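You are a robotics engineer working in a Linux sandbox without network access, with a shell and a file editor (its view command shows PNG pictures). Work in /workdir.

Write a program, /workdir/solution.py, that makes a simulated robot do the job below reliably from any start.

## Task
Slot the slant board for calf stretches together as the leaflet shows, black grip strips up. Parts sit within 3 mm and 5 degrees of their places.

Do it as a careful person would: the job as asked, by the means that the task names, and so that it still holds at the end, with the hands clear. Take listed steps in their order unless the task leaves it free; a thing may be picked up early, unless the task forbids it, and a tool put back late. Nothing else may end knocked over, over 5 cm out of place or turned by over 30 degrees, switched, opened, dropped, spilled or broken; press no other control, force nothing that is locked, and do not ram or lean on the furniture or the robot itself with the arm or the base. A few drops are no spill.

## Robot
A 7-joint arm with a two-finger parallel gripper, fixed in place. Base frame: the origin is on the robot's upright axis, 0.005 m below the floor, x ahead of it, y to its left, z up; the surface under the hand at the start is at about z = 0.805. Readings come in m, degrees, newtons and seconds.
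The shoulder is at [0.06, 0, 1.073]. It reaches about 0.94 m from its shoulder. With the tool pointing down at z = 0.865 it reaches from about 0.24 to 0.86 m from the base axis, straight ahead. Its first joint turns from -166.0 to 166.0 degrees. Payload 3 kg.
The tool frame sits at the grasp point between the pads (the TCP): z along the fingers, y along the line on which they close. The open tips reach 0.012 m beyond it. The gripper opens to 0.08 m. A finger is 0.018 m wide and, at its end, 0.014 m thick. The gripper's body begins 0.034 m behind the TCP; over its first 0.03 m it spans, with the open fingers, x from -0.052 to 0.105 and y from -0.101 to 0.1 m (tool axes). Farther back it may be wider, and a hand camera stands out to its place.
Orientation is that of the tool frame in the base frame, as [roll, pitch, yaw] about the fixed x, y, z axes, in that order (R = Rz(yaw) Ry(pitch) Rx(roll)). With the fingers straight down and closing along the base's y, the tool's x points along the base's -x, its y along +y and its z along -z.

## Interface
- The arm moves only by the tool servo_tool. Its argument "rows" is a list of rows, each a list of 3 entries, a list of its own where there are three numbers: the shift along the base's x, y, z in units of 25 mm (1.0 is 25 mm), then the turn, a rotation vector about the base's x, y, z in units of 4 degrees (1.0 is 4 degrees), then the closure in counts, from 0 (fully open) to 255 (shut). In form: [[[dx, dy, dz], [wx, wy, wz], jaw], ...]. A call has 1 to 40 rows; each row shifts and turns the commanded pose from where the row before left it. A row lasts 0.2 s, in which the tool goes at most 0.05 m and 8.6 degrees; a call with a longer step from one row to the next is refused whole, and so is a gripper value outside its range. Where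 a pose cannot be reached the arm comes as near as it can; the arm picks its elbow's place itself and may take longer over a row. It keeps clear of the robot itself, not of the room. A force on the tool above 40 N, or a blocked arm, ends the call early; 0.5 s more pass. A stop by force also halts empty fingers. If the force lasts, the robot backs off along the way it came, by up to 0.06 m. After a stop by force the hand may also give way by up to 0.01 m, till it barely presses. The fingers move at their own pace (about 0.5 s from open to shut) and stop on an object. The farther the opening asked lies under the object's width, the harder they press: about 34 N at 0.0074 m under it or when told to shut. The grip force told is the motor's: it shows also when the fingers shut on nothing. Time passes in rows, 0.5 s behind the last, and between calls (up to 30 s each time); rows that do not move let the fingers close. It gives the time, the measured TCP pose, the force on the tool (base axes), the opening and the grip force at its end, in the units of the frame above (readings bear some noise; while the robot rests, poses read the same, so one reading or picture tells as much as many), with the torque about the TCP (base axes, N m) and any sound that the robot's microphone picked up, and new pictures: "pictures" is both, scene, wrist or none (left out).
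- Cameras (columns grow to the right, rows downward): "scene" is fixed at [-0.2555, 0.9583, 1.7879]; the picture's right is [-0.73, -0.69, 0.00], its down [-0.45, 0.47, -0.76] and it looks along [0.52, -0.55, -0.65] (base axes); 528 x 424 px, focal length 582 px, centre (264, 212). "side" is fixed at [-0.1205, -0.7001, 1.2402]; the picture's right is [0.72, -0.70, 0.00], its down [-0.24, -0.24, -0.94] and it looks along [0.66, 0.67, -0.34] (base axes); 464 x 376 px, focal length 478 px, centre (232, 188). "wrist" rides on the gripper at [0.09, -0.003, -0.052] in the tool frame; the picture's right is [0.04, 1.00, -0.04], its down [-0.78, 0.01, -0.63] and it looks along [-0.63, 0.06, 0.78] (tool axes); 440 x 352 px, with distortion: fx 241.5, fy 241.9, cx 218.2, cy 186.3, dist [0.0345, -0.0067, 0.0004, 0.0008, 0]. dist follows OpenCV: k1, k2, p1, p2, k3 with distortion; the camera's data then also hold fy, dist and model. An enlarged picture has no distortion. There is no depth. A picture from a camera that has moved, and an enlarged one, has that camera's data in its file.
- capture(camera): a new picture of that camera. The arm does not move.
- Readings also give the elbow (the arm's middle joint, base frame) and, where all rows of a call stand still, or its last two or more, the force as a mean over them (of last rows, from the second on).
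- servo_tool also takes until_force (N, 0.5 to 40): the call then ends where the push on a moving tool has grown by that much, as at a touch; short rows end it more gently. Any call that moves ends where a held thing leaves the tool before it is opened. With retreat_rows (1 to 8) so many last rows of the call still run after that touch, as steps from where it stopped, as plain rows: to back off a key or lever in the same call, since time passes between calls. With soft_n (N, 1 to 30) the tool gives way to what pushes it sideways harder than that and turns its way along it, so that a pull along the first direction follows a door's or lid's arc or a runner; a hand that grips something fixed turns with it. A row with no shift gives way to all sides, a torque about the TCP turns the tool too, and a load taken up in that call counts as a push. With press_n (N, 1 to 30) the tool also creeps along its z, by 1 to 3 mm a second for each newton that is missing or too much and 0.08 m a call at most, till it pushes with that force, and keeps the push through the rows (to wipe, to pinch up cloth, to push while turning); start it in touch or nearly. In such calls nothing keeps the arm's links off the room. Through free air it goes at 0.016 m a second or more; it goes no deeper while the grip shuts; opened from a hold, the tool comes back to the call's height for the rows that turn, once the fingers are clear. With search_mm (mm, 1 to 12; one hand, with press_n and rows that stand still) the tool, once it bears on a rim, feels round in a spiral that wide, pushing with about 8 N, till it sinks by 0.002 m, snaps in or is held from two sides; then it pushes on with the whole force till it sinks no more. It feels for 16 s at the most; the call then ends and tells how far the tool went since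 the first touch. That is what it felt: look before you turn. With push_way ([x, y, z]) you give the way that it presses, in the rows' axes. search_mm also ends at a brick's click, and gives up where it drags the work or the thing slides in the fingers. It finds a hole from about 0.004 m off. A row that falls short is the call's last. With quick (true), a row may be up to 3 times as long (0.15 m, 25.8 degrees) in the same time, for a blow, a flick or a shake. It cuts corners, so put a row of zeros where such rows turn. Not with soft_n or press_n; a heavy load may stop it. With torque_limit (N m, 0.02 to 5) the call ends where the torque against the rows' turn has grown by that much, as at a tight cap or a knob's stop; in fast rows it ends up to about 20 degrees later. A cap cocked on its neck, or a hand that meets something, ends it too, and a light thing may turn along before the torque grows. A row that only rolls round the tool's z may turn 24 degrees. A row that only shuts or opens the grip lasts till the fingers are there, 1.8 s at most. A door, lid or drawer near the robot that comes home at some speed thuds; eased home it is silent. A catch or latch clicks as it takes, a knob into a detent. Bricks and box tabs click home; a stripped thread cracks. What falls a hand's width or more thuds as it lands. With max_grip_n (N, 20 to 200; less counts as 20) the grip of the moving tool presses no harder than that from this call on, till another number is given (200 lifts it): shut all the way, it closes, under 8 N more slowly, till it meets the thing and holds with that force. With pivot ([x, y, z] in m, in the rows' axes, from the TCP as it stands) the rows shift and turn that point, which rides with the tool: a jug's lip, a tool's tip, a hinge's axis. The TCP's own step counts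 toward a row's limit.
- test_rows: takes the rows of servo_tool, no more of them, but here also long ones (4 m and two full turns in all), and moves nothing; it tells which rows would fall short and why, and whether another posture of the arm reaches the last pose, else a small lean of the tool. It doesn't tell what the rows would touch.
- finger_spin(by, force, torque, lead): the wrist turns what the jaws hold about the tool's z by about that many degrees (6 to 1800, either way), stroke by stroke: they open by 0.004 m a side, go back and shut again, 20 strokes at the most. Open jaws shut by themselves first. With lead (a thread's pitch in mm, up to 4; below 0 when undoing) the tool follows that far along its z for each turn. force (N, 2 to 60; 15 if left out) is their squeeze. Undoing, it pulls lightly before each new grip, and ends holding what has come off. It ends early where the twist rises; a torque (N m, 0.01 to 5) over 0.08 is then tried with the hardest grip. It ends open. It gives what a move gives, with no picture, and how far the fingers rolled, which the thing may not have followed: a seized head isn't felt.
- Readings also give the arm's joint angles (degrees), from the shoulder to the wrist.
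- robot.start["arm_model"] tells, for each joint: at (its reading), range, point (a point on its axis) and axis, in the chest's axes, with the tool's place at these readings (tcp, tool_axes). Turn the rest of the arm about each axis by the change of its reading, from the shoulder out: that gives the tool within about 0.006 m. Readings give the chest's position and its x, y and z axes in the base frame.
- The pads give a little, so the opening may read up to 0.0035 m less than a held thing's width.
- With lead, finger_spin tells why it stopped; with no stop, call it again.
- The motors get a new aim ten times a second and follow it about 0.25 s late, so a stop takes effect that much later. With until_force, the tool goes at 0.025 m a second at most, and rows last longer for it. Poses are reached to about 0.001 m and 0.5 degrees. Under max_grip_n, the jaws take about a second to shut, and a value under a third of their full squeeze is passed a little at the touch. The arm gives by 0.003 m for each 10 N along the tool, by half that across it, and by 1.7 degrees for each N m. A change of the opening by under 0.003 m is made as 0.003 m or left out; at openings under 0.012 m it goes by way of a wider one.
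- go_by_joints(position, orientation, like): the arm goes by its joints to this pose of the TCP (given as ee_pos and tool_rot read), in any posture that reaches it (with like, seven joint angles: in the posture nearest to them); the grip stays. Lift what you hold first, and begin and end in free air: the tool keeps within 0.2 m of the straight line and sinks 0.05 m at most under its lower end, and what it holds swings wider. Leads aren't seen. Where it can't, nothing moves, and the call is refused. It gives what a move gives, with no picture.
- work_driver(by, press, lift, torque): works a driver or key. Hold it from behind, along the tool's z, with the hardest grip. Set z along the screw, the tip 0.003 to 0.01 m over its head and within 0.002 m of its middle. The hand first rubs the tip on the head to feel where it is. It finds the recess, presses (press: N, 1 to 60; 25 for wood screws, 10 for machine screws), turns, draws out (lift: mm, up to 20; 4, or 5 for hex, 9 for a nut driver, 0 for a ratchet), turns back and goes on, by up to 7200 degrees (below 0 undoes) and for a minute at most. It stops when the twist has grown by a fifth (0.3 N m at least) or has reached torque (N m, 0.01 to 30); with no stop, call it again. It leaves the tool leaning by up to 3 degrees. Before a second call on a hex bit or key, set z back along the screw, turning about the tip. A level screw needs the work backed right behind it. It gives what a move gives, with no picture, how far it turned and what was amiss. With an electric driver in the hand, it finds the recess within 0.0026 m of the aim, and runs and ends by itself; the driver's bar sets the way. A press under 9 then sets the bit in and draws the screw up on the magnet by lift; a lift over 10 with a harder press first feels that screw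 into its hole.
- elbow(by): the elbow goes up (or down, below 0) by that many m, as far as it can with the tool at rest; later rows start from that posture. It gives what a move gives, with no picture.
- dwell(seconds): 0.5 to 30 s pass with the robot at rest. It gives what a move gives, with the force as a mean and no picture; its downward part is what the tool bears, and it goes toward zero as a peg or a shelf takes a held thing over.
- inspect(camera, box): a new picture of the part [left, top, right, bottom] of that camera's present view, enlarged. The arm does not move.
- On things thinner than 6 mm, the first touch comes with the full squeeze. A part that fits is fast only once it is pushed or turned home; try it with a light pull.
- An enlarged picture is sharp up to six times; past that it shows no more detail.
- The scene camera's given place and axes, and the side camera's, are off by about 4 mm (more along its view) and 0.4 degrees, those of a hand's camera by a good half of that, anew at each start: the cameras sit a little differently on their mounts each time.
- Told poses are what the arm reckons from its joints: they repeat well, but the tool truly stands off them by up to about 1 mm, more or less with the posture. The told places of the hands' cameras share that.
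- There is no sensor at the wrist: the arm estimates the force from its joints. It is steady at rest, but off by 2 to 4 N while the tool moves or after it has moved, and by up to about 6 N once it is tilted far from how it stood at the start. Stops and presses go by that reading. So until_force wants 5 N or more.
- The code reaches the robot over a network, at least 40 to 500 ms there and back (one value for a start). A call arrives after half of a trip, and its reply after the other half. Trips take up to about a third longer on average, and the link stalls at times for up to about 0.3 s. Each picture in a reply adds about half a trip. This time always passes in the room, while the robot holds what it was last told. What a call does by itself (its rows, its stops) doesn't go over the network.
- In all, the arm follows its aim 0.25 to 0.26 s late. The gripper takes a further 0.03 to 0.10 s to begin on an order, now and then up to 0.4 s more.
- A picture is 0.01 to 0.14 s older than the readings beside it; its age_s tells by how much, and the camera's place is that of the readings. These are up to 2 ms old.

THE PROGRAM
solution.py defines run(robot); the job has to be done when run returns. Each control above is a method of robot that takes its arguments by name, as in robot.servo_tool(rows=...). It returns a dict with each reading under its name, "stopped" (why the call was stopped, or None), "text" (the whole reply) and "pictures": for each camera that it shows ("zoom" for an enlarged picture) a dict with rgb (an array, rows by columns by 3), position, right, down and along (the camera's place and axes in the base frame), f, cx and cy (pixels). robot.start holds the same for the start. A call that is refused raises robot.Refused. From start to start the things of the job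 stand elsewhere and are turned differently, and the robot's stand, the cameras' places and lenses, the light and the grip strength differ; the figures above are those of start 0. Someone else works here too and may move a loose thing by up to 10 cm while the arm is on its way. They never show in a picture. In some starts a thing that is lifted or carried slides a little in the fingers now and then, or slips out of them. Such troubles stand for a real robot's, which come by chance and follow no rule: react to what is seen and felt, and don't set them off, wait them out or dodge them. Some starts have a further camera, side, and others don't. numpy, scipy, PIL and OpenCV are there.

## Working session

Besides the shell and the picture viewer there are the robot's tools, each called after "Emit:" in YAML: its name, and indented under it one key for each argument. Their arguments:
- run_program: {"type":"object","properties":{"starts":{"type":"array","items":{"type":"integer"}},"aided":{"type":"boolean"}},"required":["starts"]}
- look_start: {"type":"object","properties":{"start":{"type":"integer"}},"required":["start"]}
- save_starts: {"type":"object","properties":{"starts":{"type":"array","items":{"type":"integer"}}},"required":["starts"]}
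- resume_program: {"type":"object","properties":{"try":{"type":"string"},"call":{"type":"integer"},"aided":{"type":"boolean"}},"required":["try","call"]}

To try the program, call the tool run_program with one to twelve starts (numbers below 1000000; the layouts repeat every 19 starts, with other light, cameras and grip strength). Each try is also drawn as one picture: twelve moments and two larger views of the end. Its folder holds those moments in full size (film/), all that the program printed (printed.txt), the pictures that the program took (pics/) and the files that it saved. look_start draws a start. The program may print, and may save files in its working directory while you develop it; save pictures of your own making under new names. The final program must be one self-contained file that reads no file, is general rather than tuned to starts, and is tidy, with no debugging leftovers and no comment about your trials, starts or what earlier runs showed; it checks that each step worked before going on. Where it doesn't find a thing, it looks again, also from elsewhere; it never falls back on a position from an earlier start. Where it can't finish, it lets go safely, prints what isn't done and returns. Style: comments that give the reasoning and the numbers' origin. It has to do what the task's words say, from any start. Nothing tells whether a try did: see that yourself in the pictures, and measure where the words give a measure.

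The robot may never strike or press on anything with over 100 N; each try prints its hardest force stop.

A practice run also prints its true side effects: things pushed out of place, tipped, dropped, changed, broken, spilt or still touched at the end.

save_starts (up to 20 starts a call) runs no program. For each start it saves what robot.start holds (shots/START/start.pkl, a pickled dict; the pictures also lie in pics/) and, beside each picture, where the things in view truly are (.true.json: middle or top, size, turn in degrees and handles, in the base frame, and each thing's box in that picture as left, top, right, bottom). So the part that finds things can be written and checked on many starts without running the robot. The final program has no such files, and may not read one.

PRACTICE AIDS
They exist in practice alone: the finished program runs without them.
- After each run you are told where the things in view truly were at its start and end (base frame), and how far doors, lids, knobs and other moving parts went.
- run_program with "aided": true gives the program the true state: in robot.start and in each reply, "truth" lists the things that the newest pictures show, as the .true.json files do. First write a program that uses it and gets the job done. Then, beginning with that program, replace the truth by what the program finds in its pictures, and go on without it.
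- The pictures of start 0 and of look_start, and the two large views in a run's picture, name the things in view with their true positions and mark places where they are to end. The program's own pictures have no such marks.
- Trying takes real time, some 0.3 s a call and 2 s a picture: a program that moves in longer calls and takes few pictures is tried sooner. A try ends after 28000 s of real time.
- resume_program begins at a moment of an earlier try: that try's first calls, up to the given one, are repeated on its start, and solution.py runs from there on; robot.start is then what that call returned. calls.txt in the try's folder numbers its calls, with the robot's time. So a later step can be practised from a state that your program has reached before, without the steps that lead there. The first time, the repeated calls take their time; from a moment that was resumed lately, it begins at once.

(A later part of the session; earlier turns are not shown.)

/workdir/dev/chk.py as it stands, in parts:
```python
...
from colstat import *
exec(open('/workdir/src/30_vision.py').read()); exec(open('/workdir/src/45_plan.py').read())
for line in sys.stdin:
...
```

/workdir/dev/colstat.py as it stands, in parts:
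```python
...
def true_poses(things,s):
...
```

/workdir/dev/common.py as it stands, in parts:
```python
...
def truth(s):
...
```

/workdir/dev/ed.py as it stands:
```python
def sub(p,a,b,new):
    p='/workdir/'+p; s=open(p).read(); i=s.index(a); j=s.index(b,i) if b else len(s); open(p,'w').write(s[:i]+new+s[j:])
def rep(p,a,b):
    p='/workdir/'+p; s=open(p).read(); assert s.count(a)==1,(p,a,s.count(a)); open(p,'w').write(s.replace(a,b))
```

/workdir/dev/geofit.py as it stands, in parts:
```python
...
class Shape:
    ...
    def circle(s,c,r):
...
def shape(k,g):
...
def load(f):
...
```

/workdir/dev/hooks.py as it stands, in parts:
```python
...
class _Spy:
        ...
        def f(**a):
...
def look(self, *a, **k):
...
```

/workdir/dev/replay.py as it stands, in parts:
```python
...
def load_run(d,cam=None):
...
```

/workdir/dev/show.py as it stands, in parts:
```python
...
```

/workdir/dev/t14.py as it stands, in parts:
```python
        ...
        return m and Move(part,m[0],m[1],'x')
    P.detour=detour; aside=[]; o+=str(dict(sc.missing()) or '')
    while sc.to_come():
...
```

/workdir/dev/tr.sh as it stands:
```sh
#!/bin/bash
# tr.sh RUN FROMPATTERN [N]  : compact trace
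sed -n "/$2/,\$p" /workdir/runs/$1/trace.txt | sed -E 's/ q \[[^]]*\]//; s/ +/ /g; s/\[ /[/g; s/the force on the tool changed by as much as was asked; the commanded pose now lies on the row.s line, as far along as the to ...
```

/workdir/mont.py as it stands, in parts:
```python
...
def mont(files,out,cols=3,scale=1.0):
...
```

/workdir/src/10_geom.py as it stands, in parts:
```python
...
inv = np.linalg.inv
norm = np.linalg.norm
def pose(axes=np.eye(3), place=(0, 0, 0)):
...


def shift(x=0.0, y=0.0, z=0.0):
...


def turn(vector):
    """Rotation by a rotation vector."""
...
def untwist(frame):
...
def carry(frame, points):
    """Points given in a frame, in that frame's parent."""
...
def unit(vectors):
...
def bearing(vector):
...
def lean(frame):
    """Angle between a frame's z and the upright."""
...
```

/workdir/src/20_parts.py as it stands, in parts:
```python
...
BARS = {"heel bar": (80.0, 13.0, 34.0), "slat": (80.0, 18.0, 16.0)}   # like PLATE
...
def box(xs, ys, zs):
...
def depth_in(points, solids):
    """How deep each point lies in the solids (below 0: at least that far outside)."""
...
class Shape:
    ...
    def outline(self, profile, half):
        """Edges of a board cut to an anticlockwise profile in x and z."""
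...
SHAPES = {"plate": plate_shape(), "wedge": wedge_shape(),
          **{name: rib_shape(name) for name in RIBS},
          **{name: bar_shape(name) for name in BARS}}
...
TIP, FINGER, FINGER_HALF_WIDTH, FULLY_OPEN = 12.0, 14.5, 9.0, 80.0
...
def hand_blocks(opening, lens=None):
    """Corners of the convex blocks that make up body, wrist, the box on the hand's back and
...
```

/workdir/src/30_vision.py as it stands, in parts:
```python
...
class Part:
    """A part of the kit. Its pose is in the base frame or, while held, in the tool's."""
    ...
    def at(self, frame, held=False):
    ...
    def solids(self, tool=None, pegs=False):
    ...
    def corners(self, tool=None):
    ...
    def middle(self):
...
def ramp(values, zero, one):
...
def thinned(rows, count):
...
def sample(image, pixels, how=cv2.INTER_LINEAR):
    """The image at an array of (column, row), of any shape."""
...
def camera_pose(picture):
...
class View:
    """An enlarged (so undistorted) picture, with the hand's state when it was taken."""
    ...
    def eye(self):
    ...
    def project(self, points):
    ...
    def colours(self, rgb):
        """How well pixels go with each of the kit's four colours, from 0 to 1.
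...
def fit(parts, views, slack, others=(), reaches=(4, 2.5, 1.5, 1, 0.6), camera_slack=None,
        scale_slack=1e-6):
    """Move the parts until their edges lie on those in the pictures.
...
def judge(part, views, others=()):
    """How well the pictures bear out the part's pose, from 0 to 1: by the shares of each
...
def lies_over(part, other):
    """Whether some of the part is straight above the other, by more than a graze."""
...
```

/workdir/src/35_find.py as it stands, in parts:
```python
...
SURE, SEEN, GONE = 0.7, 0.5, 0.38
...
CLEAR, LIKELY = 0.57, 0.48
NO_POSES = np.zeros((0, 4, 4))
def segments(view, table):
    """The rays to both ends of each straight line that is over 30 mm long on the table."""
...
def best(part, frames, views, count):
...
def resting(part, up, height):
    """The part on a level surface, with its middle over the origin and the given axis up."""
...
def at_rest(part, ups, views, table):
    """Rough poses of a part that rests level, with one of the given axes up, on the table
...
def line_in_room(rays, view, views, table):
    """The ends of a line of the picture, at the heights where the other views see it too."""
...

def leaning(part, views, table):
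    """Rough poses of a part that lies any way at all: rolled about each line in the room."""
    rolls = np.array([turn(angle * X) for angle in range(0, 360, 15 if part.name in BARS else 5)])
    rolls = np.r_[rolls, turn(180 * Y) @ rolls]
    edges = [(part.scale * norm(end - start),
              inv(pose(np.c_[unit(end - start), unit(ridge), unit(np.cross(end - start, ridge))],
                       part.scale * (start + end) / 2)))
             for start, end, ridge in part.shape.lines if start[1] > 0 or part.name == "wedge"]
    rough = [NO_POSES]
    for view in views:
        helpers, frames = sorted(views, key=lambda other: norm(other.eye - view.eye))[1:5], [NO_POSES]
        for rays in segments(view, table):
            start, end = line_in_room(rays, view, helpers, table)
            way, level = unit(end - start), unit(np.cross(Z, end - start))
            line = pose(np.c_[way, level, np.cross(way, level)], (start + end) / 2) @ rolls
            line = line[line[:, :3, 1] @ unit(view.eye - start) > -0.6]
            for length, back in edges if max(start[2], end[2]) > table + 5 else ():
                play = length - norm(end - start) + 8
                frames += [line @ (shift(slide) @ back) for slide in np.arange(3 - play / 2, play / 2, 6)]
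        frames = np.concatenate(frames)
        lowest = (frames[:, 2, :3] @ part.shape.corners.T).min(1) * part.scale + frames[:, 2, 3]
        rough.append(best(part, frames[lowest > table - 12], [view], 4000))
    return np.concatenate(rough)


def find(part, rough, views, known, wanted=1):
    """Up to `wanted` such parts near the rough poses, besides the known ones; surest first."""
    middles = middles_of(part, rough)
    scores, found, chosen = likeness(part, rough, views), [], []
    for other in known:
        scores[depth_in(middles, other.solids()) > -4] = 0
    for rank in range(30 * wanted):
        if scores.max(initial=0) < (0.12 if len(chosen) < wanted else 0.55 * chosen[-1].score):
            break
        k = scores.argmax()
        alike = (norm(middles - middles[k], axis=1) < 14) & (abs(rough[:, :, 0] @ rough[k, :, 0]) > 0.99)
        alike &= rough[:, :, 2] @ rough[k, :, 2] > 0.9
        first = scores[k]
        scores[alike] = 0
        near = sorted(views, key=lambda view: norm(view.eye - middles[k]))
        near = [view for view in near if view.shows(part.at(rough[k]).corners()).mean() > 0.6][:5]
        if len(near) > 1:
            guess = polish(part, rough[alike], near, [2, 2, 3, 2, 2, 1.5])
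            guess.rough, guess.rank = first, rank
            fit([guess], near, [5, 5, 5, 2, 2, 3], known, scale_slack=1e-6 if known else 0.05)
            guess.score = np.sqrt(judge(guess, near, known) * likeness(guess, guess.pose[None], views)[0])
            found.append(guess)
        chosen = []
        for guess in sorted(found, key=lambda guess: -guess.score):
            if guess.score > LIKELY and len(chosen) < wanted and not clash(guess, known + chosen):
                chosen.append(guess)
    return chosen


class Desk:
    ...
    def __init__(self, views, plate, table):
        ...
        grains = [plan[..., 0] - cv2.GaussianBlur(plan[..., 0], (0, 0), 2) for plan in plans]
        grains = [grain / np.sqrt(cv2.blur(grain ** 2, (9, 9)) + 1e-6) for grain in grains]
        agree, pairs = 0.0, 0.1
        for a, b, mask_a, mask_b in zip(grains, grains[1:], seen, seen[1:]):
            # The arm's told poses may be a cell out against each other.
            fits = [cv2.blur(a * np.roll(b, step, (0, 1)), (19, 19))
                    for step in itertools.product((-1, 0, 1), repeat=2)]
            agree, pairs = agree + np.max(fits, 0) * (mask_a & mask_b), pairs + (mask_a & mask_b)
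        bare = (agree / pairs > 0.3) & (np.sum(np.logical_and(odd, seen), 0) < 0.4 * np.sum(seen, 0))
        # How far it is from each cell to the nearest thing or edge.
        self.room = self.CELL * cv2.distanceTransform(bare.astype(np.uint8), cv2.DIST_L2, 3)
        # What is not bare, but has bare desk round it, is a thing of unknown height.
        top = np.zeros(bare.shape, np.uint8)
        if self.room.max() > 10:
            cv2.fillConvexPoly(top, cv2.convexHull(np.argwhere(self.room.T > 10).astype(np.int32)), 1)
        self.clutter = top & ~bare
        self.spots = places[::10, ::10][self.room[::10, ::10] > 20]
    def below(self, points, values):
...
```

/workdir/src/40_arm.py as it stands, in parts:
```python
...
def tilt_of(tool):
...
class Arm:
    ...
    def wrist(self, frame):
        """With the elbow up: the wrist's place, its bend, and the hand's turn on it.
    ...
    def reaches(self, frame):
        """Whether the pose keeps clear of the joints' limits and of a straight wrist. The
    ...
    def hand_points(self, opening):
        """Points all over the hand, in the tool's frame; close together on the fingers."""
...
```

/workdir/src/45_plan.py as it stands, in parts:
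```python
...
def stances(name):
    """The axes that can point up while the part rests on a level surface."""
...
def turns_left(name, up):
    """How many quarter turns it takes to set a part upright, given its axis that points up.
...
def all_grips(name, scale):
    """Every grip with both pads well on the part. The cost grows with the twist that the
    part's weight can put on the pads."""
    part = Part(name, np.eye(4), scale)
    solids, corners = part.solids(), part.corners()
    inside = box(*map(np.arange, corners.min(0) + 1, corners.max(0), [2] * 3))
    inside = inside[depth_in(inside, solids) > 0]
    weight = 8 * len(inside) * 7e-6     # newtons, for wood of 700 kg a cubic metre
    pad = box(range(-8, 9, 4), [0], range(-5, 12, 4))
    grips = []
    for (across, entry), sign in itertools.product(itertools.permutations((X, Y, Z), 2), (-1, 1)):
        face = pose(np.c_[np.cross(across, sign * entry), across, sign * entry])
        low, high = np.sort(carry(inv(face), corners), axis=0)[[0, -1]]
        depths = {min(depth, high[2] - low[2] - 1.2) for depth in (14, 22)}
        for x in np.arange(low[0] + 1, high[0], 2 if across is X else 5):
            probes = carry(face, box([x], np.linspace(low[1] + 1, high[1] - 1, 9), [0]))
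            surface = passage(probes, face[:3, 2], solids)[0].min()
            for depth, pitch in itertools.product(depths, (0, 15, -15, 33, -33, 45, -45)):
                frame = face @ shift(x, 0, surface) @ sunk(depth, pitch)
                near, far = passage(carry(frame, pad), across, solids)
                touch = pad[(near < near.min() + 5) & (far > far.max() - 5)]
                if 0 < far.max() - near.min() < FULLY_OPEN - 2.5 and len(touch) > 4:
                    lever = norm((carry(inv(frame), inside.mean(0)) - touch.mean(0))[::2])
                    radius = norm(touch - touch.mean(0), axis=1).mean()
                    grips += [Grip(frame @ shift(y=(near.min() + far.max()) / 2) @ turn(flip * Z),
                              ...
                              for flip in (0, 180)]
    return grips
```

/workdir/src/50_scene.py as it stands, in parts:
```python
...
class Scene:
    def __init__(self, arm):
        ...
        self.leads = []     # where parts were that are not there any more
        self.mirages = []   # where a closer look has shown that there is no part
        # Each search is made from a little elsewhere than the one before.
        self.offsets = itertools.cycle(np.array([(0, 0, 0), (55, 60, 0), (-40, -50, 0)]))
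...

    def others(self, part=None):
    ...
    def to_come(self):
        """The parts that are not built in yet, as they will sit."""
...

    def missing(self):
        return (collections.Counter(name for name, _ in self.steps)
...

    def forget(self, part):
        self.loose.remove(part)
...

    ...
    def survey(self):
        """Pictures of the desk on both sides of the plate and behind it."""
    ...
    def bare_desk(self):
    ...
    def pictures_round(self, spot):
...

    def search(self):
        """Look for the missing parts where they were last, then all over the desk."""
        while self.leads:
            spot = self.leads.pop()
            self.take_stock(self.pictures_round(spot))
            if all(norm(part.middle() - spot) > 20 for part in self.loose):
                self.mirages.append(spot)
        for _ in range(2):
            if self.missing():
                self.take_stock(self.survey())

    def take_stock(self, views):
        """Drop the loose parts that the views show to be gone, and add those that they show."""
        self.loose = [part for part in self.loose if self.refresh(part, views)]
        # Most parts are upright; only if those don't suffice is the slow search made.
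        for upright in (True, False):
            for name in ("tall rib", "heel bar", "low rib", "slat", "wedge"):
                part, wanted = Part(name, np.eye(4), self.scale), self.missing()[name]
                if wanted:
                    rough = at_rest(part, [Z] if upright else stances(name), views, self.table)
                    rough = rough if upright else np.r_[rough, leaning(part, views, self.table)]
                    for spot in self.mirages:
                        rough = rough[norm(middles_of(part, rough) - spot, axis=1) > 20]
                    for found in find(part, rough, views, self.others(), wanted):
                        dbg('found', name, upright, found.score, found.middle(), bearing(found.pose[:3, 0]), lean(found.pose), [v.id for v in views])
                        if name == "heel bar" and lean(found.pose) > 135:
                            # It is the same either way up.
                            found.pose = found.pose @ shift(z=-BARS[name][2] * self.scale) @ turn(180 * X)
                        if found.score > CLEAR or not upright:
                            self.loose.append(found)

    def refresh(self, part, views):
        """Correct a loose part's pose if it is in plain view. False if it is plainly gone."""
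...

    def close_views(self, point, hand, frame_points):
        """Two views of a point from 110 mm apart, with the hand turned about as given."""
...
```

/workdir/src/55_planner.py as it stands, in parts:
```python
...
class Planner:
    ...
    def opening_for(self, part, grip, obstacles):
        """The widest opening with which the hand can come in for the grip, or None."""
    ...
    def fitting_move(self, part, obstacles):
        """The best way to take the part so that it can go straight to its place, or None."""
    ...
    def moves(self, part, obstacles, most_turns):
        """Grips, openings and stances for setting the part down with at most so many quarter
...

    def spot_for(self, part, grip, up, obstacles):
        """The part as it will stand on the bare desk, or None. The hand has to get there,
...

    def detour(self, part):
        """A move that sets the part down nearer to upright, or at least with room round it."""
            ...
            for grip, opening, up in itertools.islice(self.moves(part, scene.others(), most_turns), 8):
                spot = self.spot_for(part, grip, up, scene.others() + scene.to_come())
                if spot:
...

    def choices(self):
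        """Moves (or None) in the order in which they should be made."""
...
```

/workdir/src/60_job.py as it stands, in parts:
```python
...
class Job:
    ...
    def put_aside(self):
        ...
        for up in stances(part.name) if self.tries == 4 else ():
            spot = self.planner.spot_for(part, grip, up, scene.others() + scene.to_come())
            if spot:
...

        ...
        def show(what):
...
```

```bash
cd /workdir; for r in 0 11 3; do echo "--- $r"; dev/tr.sh 017_start$r 'TROUBLE TEST' 400 | grep -E '^(found|grip|real|TROUB|=====|track|hold|lowered|SLID)' | sed -E 's/ \[[0-9, ]+\]$//' | cut -c1-210 | head -24; done
```

```text
--- 0
TROUBLE TEST DROP
===== tall rib 0 71 cpu 33
found tall rib False 0.73 [655.01 -130.88 817.31] 23.75 89.46
track low rib 0.87 [0.01 -0.08 0.02 -0.11 -0.44 -0.15]
grip low rib [-0.15 -0. 10. 0. 0. -0. ] roll 0.0 w 12.6 28.6 355.7 [-13.15 451. 866.58 22.07 0.04 0.08 0. ] (array([540., -552., 836.]), array([0., 0., 1.]))
track low rib 0.84 [0.17 -0.01 -0.01 0.01 0.02 0. ]
===== tall rib 0 held 88 cpu 125
hold 0.54 [0.54] [0.25 -0.12 0.02 0.02 0.05 -0.02]
SLID 0.61 [1.16 0.16 -1.4 0.03 -1.28 0.03]
lowered [0.06 0.24 0.07] [0.71 -0.04 1.49]
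===== tall rib 0 95 cpu 129
TROUBLE no tall rib is to be had
===== tall rib 0 121 cpu 145
TROUBLE no tall rib is to be had
===== tall rib 0 147 cpu 173
TROUBLE no tall rib is to be had
===== tall rib 0 173 cpu 201
TROUBLE no tall rib is to be had
===== tall rib 0 199 cpu 229
TROUBLE no tall rib is to be had
===== tall rib 0 225 cpu 257
TROUBLE no tall rib is to be had
===== tall rib 0 251 cpu 276
TROUBLE no tall rib is to be had
--- 11
TROUBLE TEST DROP
===== low rib 1 102 cpu 32
found low rib False 0.62 [305.55 397.95 940.05] 146.53 84.19
track low rib 0.15 [-0.63 -1.39 0.47 1.86 0.24 -0.56]
TROUBLE the low rib is not where it was seen
===== low rib 1 140 cpu 50
found low rib False 0.69 [461.46 217.7 823.76] 32.55 89.95
track low rib 0.75 [-0.52 -1.35 0.52 -0. 0.38 0.29]
grip low rib [10.06 10.24 28.65 -32.15 -108.54 108.54] roll 0.0 w 57.29 73.29 215.5 [28.61 466.19 835.43 3.58 -1.98 32.51 0. ] (array([841., -249., 875.]), array([1., 0., 0.]))
track low rib 0.86 [-0.18 -0.35 -0.06 -0.06 0.01 0.32]
===== low rib 1 held 157 cpu 65
hold 0.86 [0.86] [0.31 0.12 -0.12 0. -0.02 -0. ]
lowered [0.15 -0.02 -0.13] [-0.06 -0.21 0.6 ]
===== low rib 1 164 cpu 65
track low rib 0.91 [0.2 0.22 -0.22 0.13 -0.08 -0.05]
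grip low rib [69.03 -0. 26.29 -85.89 -0. 158.19] roll 0.0 w 11.85 27.85 77.43 [-17.57 817.9 944.51 -27.32 -15.13 -29.42 0. ] (array([681., -89., 828.]), array([0., 0., 1.]))
track low rib 0.95 [0.46 0.28 -0.33 0.37 0.02 -0.08]
===== low rib 1 held 174 cpu 67
TROUBLE the part has slipped out of the fingers
===== low rib 1 178 cpu 67
found low rib True 0.56 [992.53 -388.98 825.83] -44.05 1.13
found low rib False 0.77 [952.69 -351.01 826.82] 135.97 0.64
TROUBLE no low rib is to be had
===== low rib 1 213 cpu 87
--- 3
TROUBLE TEST DROP
===== wedge 2 131 cpu 37
found wedge True 0.48 [273.95 693.3 864.95] -57.04 9.15
```

View /workdir/runs/017_start11/film.png

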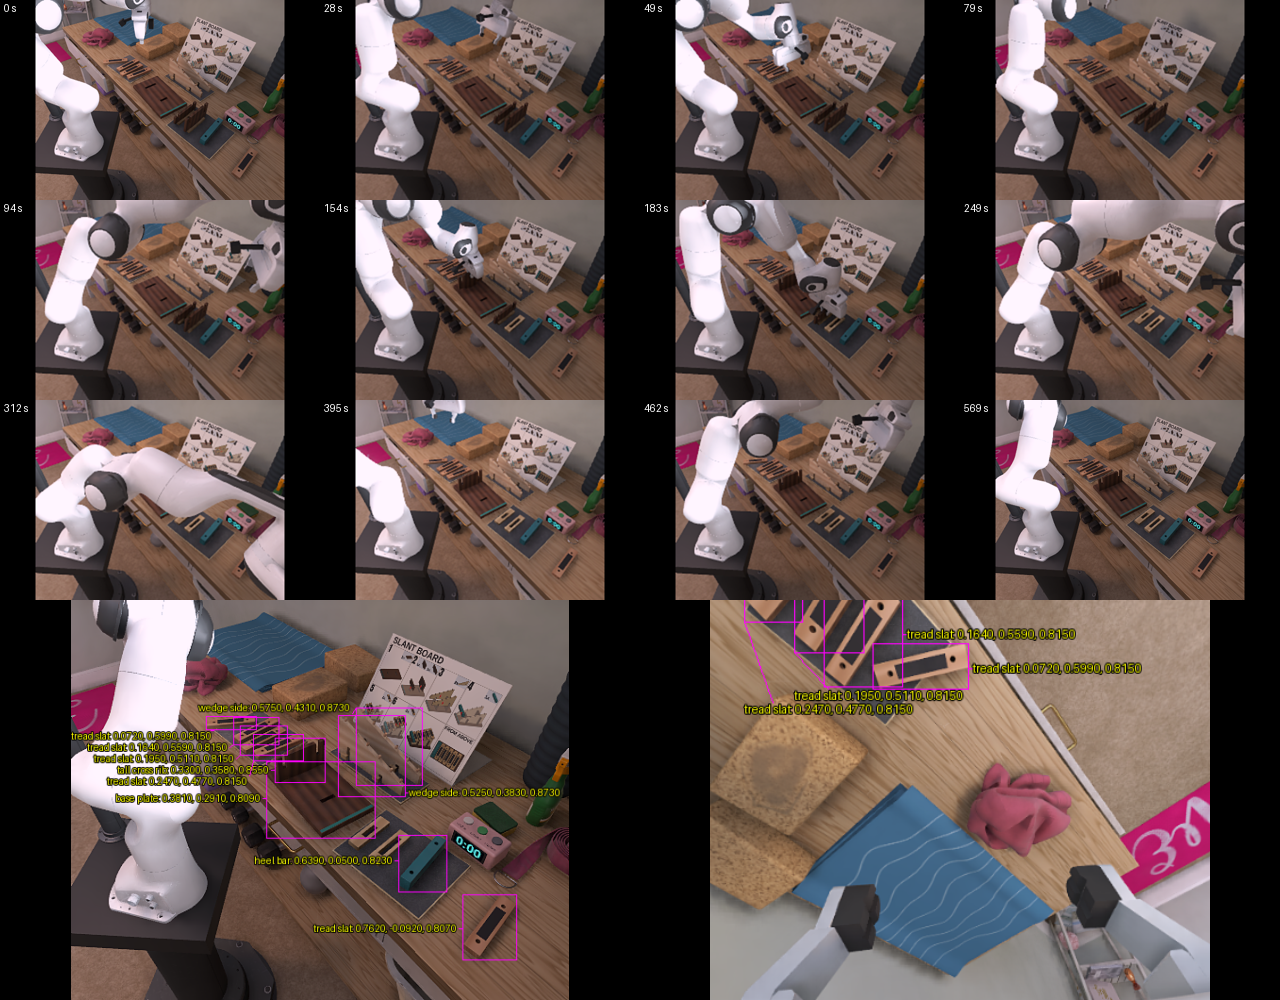

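```bash
cd /workdir && grep -E '^ +#17[0-8] ' runs/017_start11/trace.txt | sed -E 's/ +/ /g' | cut -c1-260; tail -3 runs/017_start3/trace.txt | cut -c1-200; cat runs/017_start3/printed.txt; dmesg 2>/dev/null | tail -3; free -m; python3 dev/show.py 017_start0 2 1.0 -73 -77; cp pics/a.png pics/b.png;  python3 - <<'EOF'
import cv2,glob,numpy as np
F=sorted(glob.glob('/workdir/runs/017_start3/pics/*_zoom.png'),key=lambda f:int(f.split('/')[-1].split('_')[0]))
a=cv2.imread('/workdir/pics/b.png'); b=np.hstack([cv2.imread(f) for f in (F[-4],F[-1])]); print(a.shape,b.shape)
cv2.imwrite('/workdir/pics/a.png',np.vstack([a,cv2.resize(b,a.shape[1::-1])]))
EOF
```

```text
 #170 t337 0 {'by': 0.2} [ 822.2 -229.9 982.3] F [0.2, 0.7, -2.3] w 27.8 0.2 q [ -5 38 -13 86 -18 28 45] out of reach, approached as far as the arm can: row 1
 #172 t340 9 {'until_force': 9} [ 839.8 -246.3 945.3] F [-0.3, 2.4, -2.6] w 27.8 0.1 q [ -7 45 -12 80 -16 26 44] lag [-0.2 0.8 0.3] [ 0.1 -0.1 -0.3]
 #173 t341 2 [ 840.1 -246.6 945.1] F [0.3, 2.0, -2.3] w 12.0 31.4 q [ -7 45 -12 80 -16 26 43] lag [0.1 0.5 0.1] [ 0.1 -0.1 0.2]
 #174 t342 3 [ 840.1 -246.6 975.1] F [1.0, 1.8, -1.1] w 1.0 0.1 q [ -7 43 -11 80 -16 29 42] lag [0.1 0.5 0.1] [ 0.1 -0. 0.2]
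 #175 t343 28 [ 840.1 -246.6 976.1] F [1.6, 2.5, -1.8] w 0.0 23.7 q [ -7 42 -11 80 -16 29 42] stopped in row 1: the held thing left the tool; the commanded pose is now the measured one
 #176 t344 3 [ 840.1 -246.6 976. ] F [1.6, 2.4, -1.8] w 0.0 24.2 q [ -7 42 -11 80 -16 29 42] lag [ 0. 0. -0.1] [ 0. 0. -0.]
 #177 t346 2 [ 840.1 -246.7 976. ] F [1.5, 2.5, -2.0] w 10.0 0.0 q [ -7 42 -11 80 -16 29 42] lag [ 0. -0.1 -0.1] [ 0. 0. -0.]
 #178 t348 6 [ 822.3 -229.8 1013.8] F [0.3, 2.4, -2.6] w 10.0 0.0 q [ -5 36 -12 86 -17 30 43] lag [-0.1 -0.2 0. ] [-0. -0. 0.]
refresh slat 0.79 [ 0.46 -0.67 -0.56 -1.15  0.19 -0.18]
refresh wedge 0.87 [-0.28 -0.18  0.54  0.3   0.08  0.03]
found wedge True 0.48 [273.95 693.3  864.95] -57.04 9.15 [133, 135, 137, 139]
TEST DROP
               total        used        free      shared  buff/cache   available
Mem:            3984         329        3604          13         270        3654
Swap:              0           0           0
(351, 880, 3) (351, 880, 3)
```

View /workdir/pics/a.png

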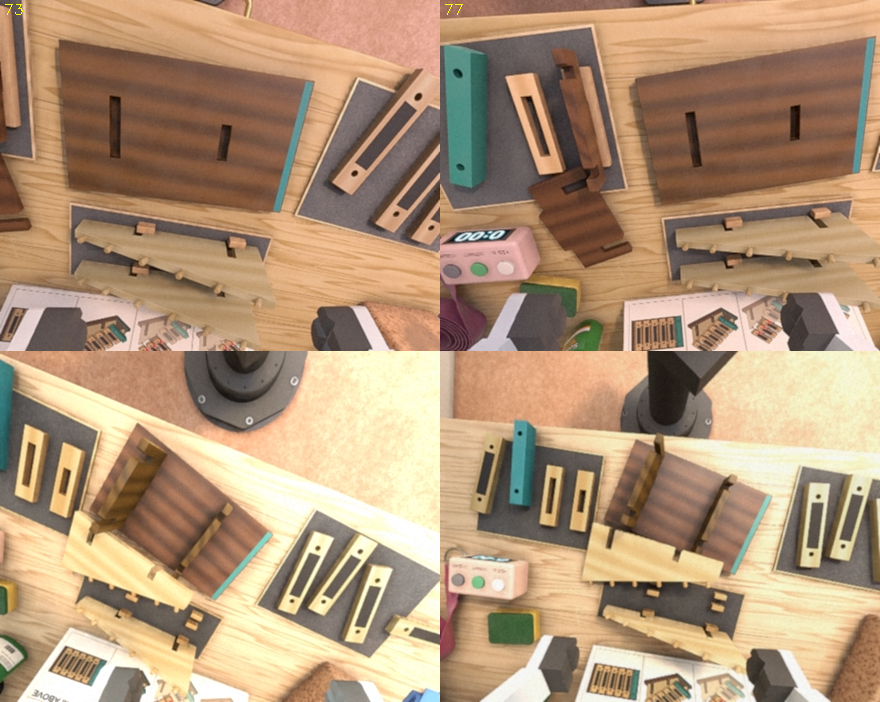

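```bash
cd /workdir && grep -E '^ +#38[4-7] ' runs/015_start16/trace.txt | sed -E 's/ +/ /g; s/ q \[[^]]*\]//' | cut -c1-200; grep -B3 'left the tool' runs/009_start0/trace.txt | sed -E 's/ +/ /g; s/ q \[[^]]*\]//' | cut -c1-200; grep -E '^ +#(15[5-9]|16[0-4]) ' runs/017_start11/trace.txt | sed -E 's/ +/ /g' | cut -c1-200; sed -n '172,176p' runs/017_start11/calls.txt; grep -c . runs/017_start3/calls.txt; tail -2 runs/017_start3/calls.txt
cat > dev/state.py <<'EOF'
from replay import *
import io
def dbg(*a): pass
for f in ('40_arm','45_plan','50_scene','55_planner','60_job'): exec(compile(open(f'/workdir/src/{f}.py').read(),f,'exec'))
def load_state(run,n):
    class U(pickle.Unpickler):
        def persistent_load(s,p): return None if p[0]=='spy' else SHAPES[p[1]] if p[0]=='shape' else globals()[p[1]]
    job=Job.__new__(Job); job.__dict__.update(U(open(f'/workdir/runs/{run}/state_{n}.pkl','rb')).load()); return job
def raw_views(run,job,first,last):
    """views by the index of their picture files (no log needed)"""
    F=sorted(glob.glob(f'/workdir/runs/{run}/pics/*_zoom.png'),key=lambda f:int(f.split('/')[-1].split('_')[0])); V=[]
    for f in F[first:last]:
        c=json.load(open(f[:-3]+'json')); c['rgb']=cv2.imread(f)[...,::-1]; tool=camera_pose(c)@inv(job.arm.mount)
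        V.append(View(c,job.arm.camera,tool,[carry(tool,b) for b in hand_blocks(80)],420)); V[-1].id=0
    return V
EOF
cd dev; python3 - <<'EOF'
from state import *
import resource
job=load_state('017_start3',131); sc=job.scene; V=raw_views('017_start3',job,-4,None); p=Part('wedge',np.eye(4),sc.scale)
print([len(segments(v,sc.table)) for v in V], len(p.shape.lines))
t=time.time(); r=at_rest(p,stances('wedge'),V,sc.table); print(len(r),time.time()-t,resource.getrusage(0).ru_maxrss/1e3)
print([(f.score,f.middle(),f.pose[2,:3]) for f in find(p,r,V,sc.others())],time.time()-t)
EOF
```

```text
 #384 t612 10 {'until_force': 9} [345.2 541.1 819.2] F [-2.2, -0.3, 0.8] w 51.6 0.0 lag [-0.3 0.4 -0.4] [ 0. -0.1 0.1]
 #385 t614 2 [345.2 541.1 819.3] F [-2.1, -0.1, 0.8] w 35.1 21.7 lag [-0.3 0.4 -0.3] [ 0. -0.1 0.1]
 #386 t615 3 [344.6 543.8 849. ] F [1.0, -2.3, -2.3] w 35.1 22.4 lag [-0.7 0.8 -0.6] [ 0. -0.1 0.1]
 #387 t616 27 [344.8 542.7 919.4] F [1.2, 0.0, -1.3] w 0.0 17.0 stopped in row 3: the held thing left the tool; the commanded pose is now the measured one
 #59 t149 15 [528.8 2.3 941.8] F [-0.7, -0.6, 0.5] w 12.6 33.5
 #61 t150 3 [512.4 80.8 941.7] F [-0.9, -1.9, -0.8] w 12.6 34.4
build 0.92 [-0.08 -0.22 0.26 -0.06 -0.05 -0.05] [60, 62]
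 #63 t152 2 [520.2 41.1 945.2] F [-2.0, 0.1, 0.6] w 0.0 26.5 stopped in row 2: the held thing left the tool; the commanded pose is now the measured one
 #155 t303 9 {'until_force': 9} [468.6 223.3 835.2] F [1.7, 1.7, -1.8] w 73.7 0.1 q [ 34 26 -5 118 0 68 -3] lag [-0.6 0.2 -0.5] [-0.1 -0. -0. ]
 #156 t305 2 [468.7 223.4 835.5] F [1.8, 1.8, -1.7] w 56.8 30.3 q [ 34 26 -5 118 0 68 -3] lag [-0.5 0.3 -0.2] [-0.1 -0. -0.1]
 #157 t306 3 [468.9 223.4 865.7] F [1.0, 0.5, -1.4] w 56.8 30.9 q [ 34 22 -5 118 0 72 -3] lag [-0.3 0.3 -0. ] [-0.1 -0. -0.1]
 #158 t312 27 [ 834.2 -255.3 1080.9] F [0.2, 2.1, -2.2] w 56.8 30.0 q [-21 44 -10 63 68 69 -97] lag [ 0.1 0.4 -0.7] [-0. -0. -0.2]
 #160 t314 7 [ 834.1 -255.5 929.5] F [-0.3, 4.2, -2.7] w 56.8 30.8 q [ -22 54 -6 66 72 62 -109] lag [ 0.1 0.2 -0.3] [-0.1 0. -0.3]
 #161 t317 8 {'until_force': 8} [ 833.6 -255.5 893.3] F [-0.1, 2.7, -2.0] w 56.8 31.0 q [ -22 58 -7 64 74 62 -112] lag [-0.4 0.2 0.5] [-0.1 0. -0.1]
 #162 t319 13 {'until_force': 6} [ 833.9 -255.9 885.4] F [-0.9, 3.9, -1.3] w 56.8 31.2 q [ -22 59 -7 64 74 62 -112] stopped in row 9: the force on the tool changed by as much as was asked; the command
 #163 t321 2 [ 833.9 -255.9 885.4] F [-0.7, 3.9, -1.8] w 66.8 0.2 q [ -22 59 -7 64 74 62 -112] lag [0. 0. 0.] [0. 0. 0.]
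 #164 t322 5 [ 807. -282.3 909.9] F [-2.1, 3.3, -1.1] w 66.8 0.0 q [ -24 54 -8 69 73 64 -113] lag [-0.2 0.3 0.1] [-0.1 0.1 0. ]
172 339.7 s servo_tool
173 341.0 s servo_tool
174 342.3 s servo_tool
175 342.9 s servo_tool
176 344.2 s servo_tool
139
138 266.6 s servo_tool
139 266.9 s inspect
[450, 411, 421, 412] 12
64000 2.649399757385254 179.328
[(np.float64(0.5653304544578363), array([526.36, 417.37, 835.32]), array([-0.18, -0.98, -0.05]))] 6.721981525421143
```

```bash
cd /workdir/dev; cat > t15.py <<'EOF'
from state import *
def desk_image(job,extra=()):
    sc=job.scene; K=sc.desk; c=lambda a:np.clip(a*255,0,255).astype('u1')
    im=np.dstack([c(K.clutter*.6),c(K.room/90+.25*(K.room>0)),c(0*K.room)]).copy(); px=lambda p:tuple(((p[:2]-K.origin)/K.CELL).astype(int)[::-1].tolist())
    for p in sc.others()+list(extra):
        for q in p.outline(300): cv2.circle(im,px(q),0,(0,0,255) if p in extra else (255,255,255))
    for r in (650,780): cv2.circle(im,px(job.arm.shoulder),int(r/K.CELL),(0,200,255))
    return im[250:700,30:870]
if __name__=='__main__':
    mont([cv2.resize(desk_image(load_state(*a.split(':'))),None,fx=.7,fy=.7,interpolation=cv2.INTER_AREA) for a in sys.argv[1:]],'/workdir/pics/a.png',2)
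EOF
python3 t15.py 017_start11:157 017_start0:95 015_start16:223 $(ls ../runs/015_start14/state_2[12]* | head -1 | sed -E 's/.*runs.(.*).state_([0-9]+).*/\1:\2/')
python3 - <<'EOF'
from state import *
job=load_state('017_start0',95); sc=job.scene; P=job.planner; p=[q for q in sc.loose if q.name=='tall rib'][0]
print(p.pose[2,:3], len(all_grips(p.name,p.scale)))
for g,o,up in P.moves(p,sc.others(),4): print(untwist(g.frame),round(g.width,1),round(g.cost,1),o,up,round(tilt_of(p.pose@g.frame)))
for h in (0,90,180,270):
    q=p.at(shift(550,-400,0)@turn(h*Z)@resting(p,Y,sc.table).pose); q.on_bare_desk=True
    print(h,[(g.frame[:3,3].round().tolist(),round(g.width),up.tolist(),round(tilt_of(q.pose@g.frame))) for g,o,up in P.moves(q,[],2)])
EOF
```

```text
[-0.06 -1.    0.01] 3108
[  0.    -6.9  -11.6  -69.28 -69.28 -69.28] 75.6 4.8 80.0 [-0. -1. -0.] 4
[  0.    -6.9  -11.6  -69.28  69.28  69.28] 75.6 4.8 80.0 [-0. -1. -0.] 4
[  0.    -8.82 -11.6  -80.18  80.18  61.52] 75.6 5.6 80.0 [-0. -1. -0.] 15
0 []
90 []
180 []
270 []Traceback (most recent call last):
  File "/workdir/dev/t15.py", line 10, in <module>
    mont([cv2.resize(desk_image(load_state(*a.split(':'))),None,fx=.7,fy=.7,interpolation=cv2.INTER_AREA) for a in sys.argv[1:]],'/workdir/pics/a.png',2)
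                     ~~~~~~~~~~^^^^^^^^^^^^^^^^^^^^^^^^^^^
  File "/workdir/dev/t15.py", line 6, in desk_image
    for q in p.outline(300): cv2.circle(im,px(q),0,(0,0,255) if p in extra else (255,255,255))
             ~~~~~~~~~^^^^^
  File "<string>", line 29, in outline
  File "<string>", line 21, in stretched
ValueError: matmul: Input operand 0 does not have enough dimensions (has 0, gufunc core with signature (n?,k),(k,m?)->(n?,m?) requires 1)
```

View /workdir/pics/a.png

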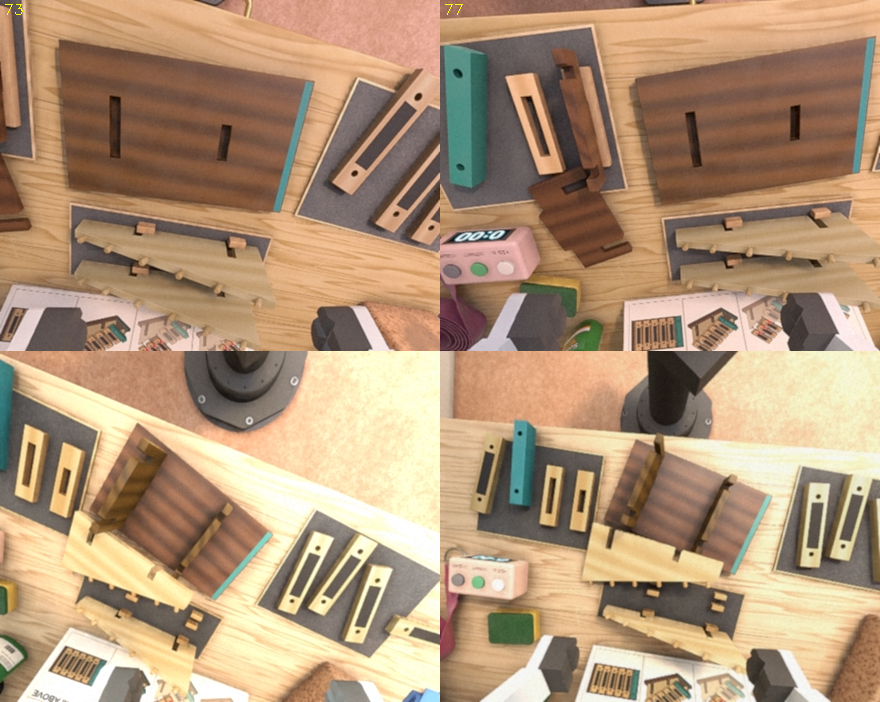

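```bash
cd /workdir/dev; sed -i 's/for p in sc.others()+list(extra)/for p in sc.others(sc.held)+list(extra)/' t15.py
python3 - <<'EOF'
from ed import *
rep('src/45_plan.py','''        for x in np.arange(low[0] + 1, high[0], 2 if across is X else 5):
            probes = carry(face, box([x], np.linspace(low[1] + 1, high[1] - 1, 9), [0]))
''','''        for x in np.arange(low[0] - 7, high[0] + 7, 1 if across is X else 5):
            probes = carry(face, box([x], np.linspace(low[1], high[1], 9), [0]).clip(low + 1, high - 1) * (1, 1, 0))
''')
sub('src/35_find.py','def leaning(','def find(','''def lines_in_room(part, view, views, table, known):
    """The 30 boldest lines of the picture that may be edges of the part: they have its colour
    on one side, and lie neither on the desk nor on a known part."""
    rays, lines = segments(view, table), []
    if not len(rays):
        return lines
    helpers = sorted(views, key=lambda other: norm(other.eye - view.eye))[1:5]
    starts, ends = np.swapaxes(view.project(view.eye + 100 * rays), 0, 1)
    pixels, side = np.linspace(starts, ends, 10), 2.5 * unit(ends - starts)[:, ::-1] * (1, -1)
    left, right = (sample(view.rgb, pixels + way).mean(0) for way in (side, -side))
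    colour = np.maximum(view.colours(left), view.colours(right))[part.shape.colours[-1]]
    for k in np.argsort(-colour * norm(np.log((left + 15) / (right + 15)), axis=1) * norm(ends - starts, axis=1))[:120]:
        points = np.linspace(*line_in_room(rays[k], view, helpers, table), 5)
        if points[:, 2].max() > table + 9 and all(depth_in(points, other.solids()).min() < -5 for other in known):
            lines.append(points[[0, -1]])
    return lines[:30]


def leaning(part, views, table, known):
    """Rough poses of a part that lies any way at all: rolled about each line in the room."""
    rolls = np.array([turn(angle * X) for angle in range(0, 360, 15 if part.name in BARS else 5)])
    rolls = np.r_[rolls, turn(180 * Y) @ rolls]
    edges = [(part.scale * norm(end - start),
              inv(pose(np.c_[unit(end - start), unit(ridge), unit(np.cross(end - start, ridge))],
                       part.scale * (start + end) / 2)))
             for start, end, ridge in part.shape.lines if start[1] > 0 or part.name == "wedge"]
    rough = [NO_POSES]
    for view in views:
        for start, end in lines_in_room(part, view, views, table, known):
            way, level = unit(end - start), unit(np.cross(Z, end - start))
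            line = pose(np.c_[way, level, np.cross(way, level)], (start + end) / 2) @ rolls
            line, frames = line[line[:, :3, 1] @ unit(view.eye - start) > -0.6], [NO_POSES]
            for length, back in edges:
                play = (length - norm(end - start) + 8) * (norm(end - start) > length / 3)
                frames += [line @ (shift(slide) @ back) for slide in np.arange(3 - play / 2, play / 2, 6)]
            frames = np.concatenate(frames)
            lowest = (frames[:, 2, :3] @ part.shape.corners.T).min(1) * part.scale + frames[:, 2, 3]
            rough.append(best(part, frames[lowest > table - 12], [view], 200))
    return np.concatenate(rough)


''')
rep('src/50_scene.py','leaning(part, views, self.table)]','leaning(part, views, self.table, self.others())]')
EOF
python3 t15.py 017_start11:157 017_start0:95 015_start16:223 $(ls ../runs/015_start14/state_2[12]* | head -1 | sed -E 's/.*runs.(.*).state_([0-9]+).*/\1:\2/')
cat > t16.py <<'EOF'
from state import *
def test(run,n,name,V=None):
    job=load_state(run,n); sc=job.scene
    if V is None: V=raw_views(run,job,-4,None)
    else: D=load_run('/workdir/runs/'+run)[1]; V=[D[i] for i in V]
    p=Part(name,np.eye(4),sc.scale); t=time.time()
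    for r in (at_rest(p,stances(name),V,sc.table),leaning(p,V,sc.table,sc.others())):
        print(run,len(r),[(round(f.score,2),round(judge(f,V,sc.others()),2),round(f.rough,2),f.rank,f.middle(),f.pose[2,:3]) for f in find(p,r,V,sc.others())],round(time.time()-t))
np.set_printoptions(legacy='1.25')
if __name__=='__main__':
    test('017_start3',131,'wedge'); test('017_start0',71,'tall rib',[73,75,77,79]); test('017_start11',102,'low rib',[104,106,108,110])
EOF
python3 t16.py
```

```text
017_start3 64000 [(0.57, 0.52, 0.51, 0, array([526.36, 417.37, 835.32]), array([-0.18, -0.98, -0.05]))] 8
017_start3 23091 [(0.74, 0.86, 0.46, 4, array([525.68, 416.88, 839.11]), array([-0.24, -0.96, -0.11]))] 9
017_start0 96000 [(0.71, 0.9, 0.57, 0, array([ 655.17, -131.09,  816.78]), array([0.05, 1.  , 0.01]))] 4
017_start0 14030 [(0.71, 0.9, 0.45, 2, array([ 654.95, -130.83,  817.48]), array([-0.06, -1.  ,  0.01]))] 5
017_start11 96000 [(0.54, 0.68, 0.42, 0, array([460.81, 217.92, 824.73]), array([-0.02,  1.  ,  0.03]))] 5
017_start11 14770 [(0.6, 0.61, 0.46, 2, array([276.44, 445.18, 843.22]), array([-0.37, -0.48, -0.79]))] 7
```

View /workdir/pics/a.png

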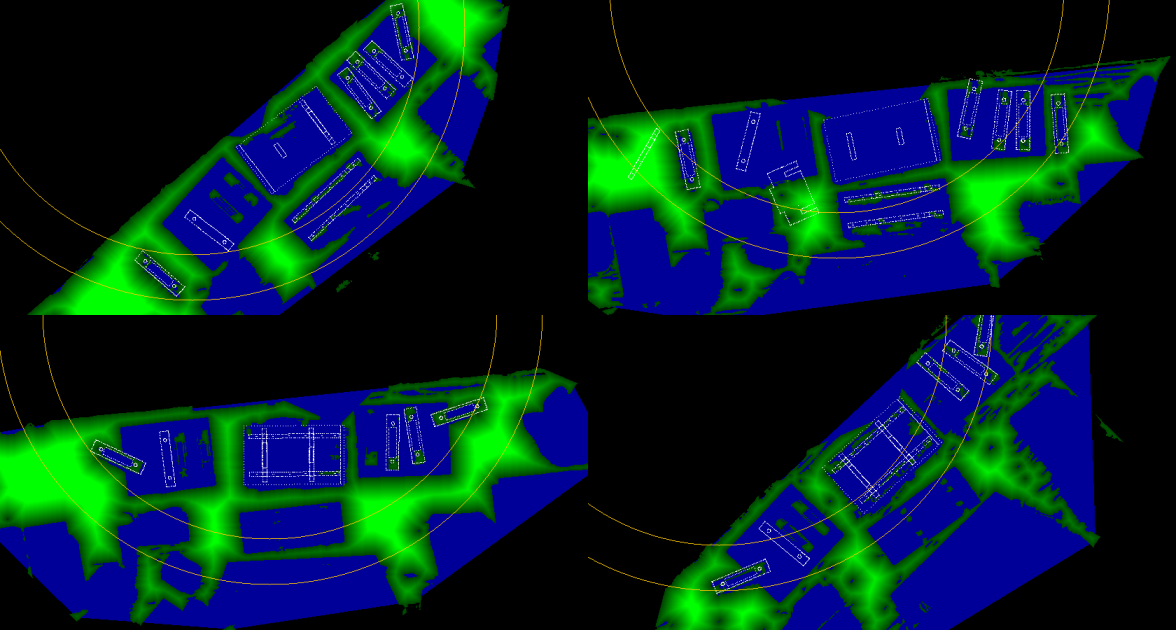

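```bash
cd /workdir/dev; python3 - <<'EOF'
from ed import *
sub('src/50_scene.py','    def search(self):','    def refresh(','''    def search(self):
        """Look for the missing parts where they were last, then all over the desk."""
        while self.leads:
            self.take_stock(self.pictures_round(self.leads.pop()))
        for _ in range(2):
            if self.missing():
                self.take_stock(self.survey())

    def take_stock(self, views):
        """Drop the loose parts that the views show to be gone, and add those that they show."""
        self.loose = [part for part in self.loose if self.refresh(part, views)]
        # The most distinctive parts come first, for what is known can't be mistaken for another.
        models = [Part(name, np.eye(4), self.scale) for name in ("tall rib", "heel bar", "low rib", "slat", "wedge")]
        for part in filter(self.lacks, models):
            found = find(part, at_rest(part, [Z], views, self.table), views, self.others(), self.lacks(part))
            self.loose += [guess for guess in found if guess.score > CLEAR]
            for guess in found: dbg('found', guess.name, True, guess.score, guess.middle(), bearing(guess.pose[:3, 0]), lean(guess.pose), views[0].id)
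        # Any pose at all is slow to search and turns up look-alikes, so each gets a close look.
        for part in filter(self.lacks, models):
            rough = np.r_[at_rest(part, stances(part.name), views, self.table),
                          leaning(part, views, self.table, self.others())]
            for guess in filter(self.lacks, find(part, rough, views, self.others(), self.lacks(part) + 2)):
                close = self.close_views(guess.middle(), 0, guess.corners())
                fit([guess], close, 5, self.others())
                dbg('found', guess.name, False, guess.score, judge(guess, close, self.others()), guess.middle(), guess.pose[2, :3], views[0].id, close[0].id)
                if judge(guess, close, self.others()) > SEEN:
                    self.loose.append(guess)
                if guess.name == "heel bar" and lean(guess.pose) > 90:
                    # It is the same either way up.
                    guess.pose = guess.pose @ shift(z=-BARS["heel bar"][2] * self.scale) @ turn(180 * X)

''')
rep('src/50_scene.py','''        self.mirages = []   # where a closer look has shown that there is no part
''','')
sub('src/50_scene.py','    def missing(self):','    def forget(','''    def lacks(self, part):
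        """How many parts like this one are not accounted for."""
        return (sum(name == part.name for name, _ in self.steps)
                - sum(other.name == part.name for other in self.others()))

''')
rep('src/50_scene.py','            if self.missing():\n','            if any(map(self.lacks, self.to_come())):\n')
rep('dev/t14.py',"; o+=str(dict(sc.missing()) or '')","")
rep('src/35_find.py','''        bare = (agree / pairs > 0.3) & (np.sum''','''        # Small gaps in the agreement are just places where the grain is faint.
        level = cv2.morphologyEx(np.uint8(agree / pairs > 0.3), cv2.MORPH_CLOSE, np.ones((13, 13)))
        bare = (level > 0) & (np.sum''')
sub('src/55_planner.py','    def spot_for(','    def detour(','''    def spot_for(self, part, grip, up):
        """The part as it will stand on the bare desk, or None. The hand has to get there,
        and get at it again when its turn comes."""
        arm, scene, desk = self.arm, self.scene, self.scene.bare_desk()
        model, left = resting(part, up, 0), turns_left(part.name, up)
        hand = carry(model.pose @ grip.frame, thinned(arm.hand_points(FULLY_OPEN), 150))
        options = []
        for heading in range(0, 360, 15):
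            outline, low = (desk.spots[:, None] + carry(turn(heading * Z), points)
                            for points in (model.outline(), hand))
            # What stands may topple, so it wants more room than a bar that lies.
            room = desk.below(outline, desk.room).min(1).clip(max=20 + model.corners()[:, 2].max() / 4)
            risk = (desk.below(low, desk.clutter) * ramp(hand[:, 2], 250, 50)).mean(1)
            worth = (room - 300 * risk - norm(desk.spots - part.middle(), axis=1) / 50
                     - (norm(desk.spots - arm.shoulder, axis=1) - 650).clip(0) / 6)
            options += [(worth[k], heading, desk.spots[k]) for k in np.flatnonzero(room > 6)]
        obstacles = [other for other in scene.others(part) if not other.held]
        obstacles += itertools.takewhile(lambda other: other.name != part.name, scene.to_come())
        tried = set()
        for _, heading, spot in sorted(options, key=lambda option: -option[0]):
            placed = part.at(shift(*spot) @ turn(heading * Z) @ model.pose)
            placed.on_bare_desk, region = True, (heading, *spot // 80)
            if region not in tried and arm.reaches(placed.pose @ grip.frame):
                tried.add(region)
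                if (all(depth_in(placed.outline(), other.solids()).max() < -12 for other in obstacles)
                        and self.opening_for(placed, grip, obstacles)
                        and (next(self.moves(placed, obstacles, left - 1), None) if left
                             else self.fitting_move(placed, obstacles))):
                    return placed
        return None

''')
rep('src/55_planner.py','self.spot_for(part, grip, up, scene.others() + scene.to_come())','self.spot_for(part, grip, up)')
rep('src/60_job.py','self.planner.spot_for(part, grip, up, scene.others() + scene.to_come())','self.planner.spot_for(part, grip, up)')
EOF
cat > t17.py <<'EOF'
# offline recovery chains: part of step k lies toppled on the plate / desk
from state import *
import t14
def chain(run,n,k,seed,verbose=False):
    st=int(run.split('start')[1]); job=load_state(run,n); sc=job.scene; P=job.planner; rng=np.random.default_rng(seed); s=sc.scale
    sc.held=None; sc.built=[]; sc.loose=[Part(nm,F,s) for nm,F,_ in true_poses(truth(st),s) if nm!='plate']
    for i in range(k+1):
        due=sc.to_come()[0]; p=min([q for q in sc.loose if q.name==due.name],key=lambda q:norm(q.middle()-sc.plate.middle())); sc.loose.remove(p)
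        if i<k: sc.built.append(due)
    up=[Y,-Y,-Z][rng.integers(3 if p.name=='slat' else 2)]
    for _ in range(3000):
        on=k<2 and seed%2; c=carry(sc.plate.pose,np.r_[rng.uniform(-1,1,2)*((100,40) if on else (330,200)),0]); c[2]=sc.plate.pose[2,3] if on else sc.table+8*(seed%2)
        q=p.at(shift(*c)@turn(rng.uniform(0,360)*Z)@resting(p,up,0).pose)
        if all(depth_in(q.outline(200)+2*Z,o.solids()).max()<-1.5 and not lies_over(o,q) for o in sc.others()) and sc.desk.below(c,(sc.desk.room>0)|(sc.desk.clutter>0)): break
    sc.loose.append(q); o=''; t0=time.time()
    for _ in range(9):
        m=next(filter(None,P.choices()),None)
        if not m: o+='!NONE'; break
        if not m.spot:
            if m.part is q: break
            sc.loose.remove(m.part); continue
        o+=(str(turns_left(m.part.name,m.spot.pose[2,:3])) if m.part is q else m.part.name[0])
        if verbose: print(m.part.name,m.grip.frame[:3,3],round(m.grip.cost,1),round(m.grip.width),round(tilt_of(m.part.pose@m.grip.frame)),round(tilt_of(m.spot.pose@m.grip.frame)),m.spot.middle(),job.arm.wrist(m.spot.pose@m.grip.frame)[1:])
        sc.loose.remove(m.part); sc.loose.append(m.spot)
        if m.part is q: q=m.spot
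    return o+'(%d)'%(time.time()-t0)
S=[('017_start11',157),('017_start0',95),('015_start16',223)]+[(r,[int(f.split('_')[-1][:-4]) for f in sorted(glob.glob(f'/workdir/runs/{r}/state_2[12]*'))][0]) for r in ('015_start14','015_start4')]
if __name__=='__main__':
    for k in map(int,sys.argv[1:]):
        for run,n in S: print(k,run,*[chain(run,n,k,seed) for seed in range(3)],flush=True)
EOF
(timeout 560 python3 t17.py 0 1 4 > /tmp/a.txt 2>&1 & timeout 560 python3 t17.py 2 6 3 > /tmp/b.txt 2>&1; wait); cat /tmp/a.txt /tmp/b.txt
```

```text
0 017_start11 !NONE(1) s!NONE(111) lh!NONE(178)
0 017_start0 3210(5) 210(3) 3210(3)
2 017_start11 210(21) 210(1) 210(5)
2 017_start0 210(11) 210(1) 210(9)
2 015_start16 210(7) 210(1) 210(11)
2 015_start14 h!NONE(7) !NONE(2) h!NONE(3)
2 015_start4 210(13) 210(1) 210(11)
6 017_start11 210(26) 10(4) 210(34)
```

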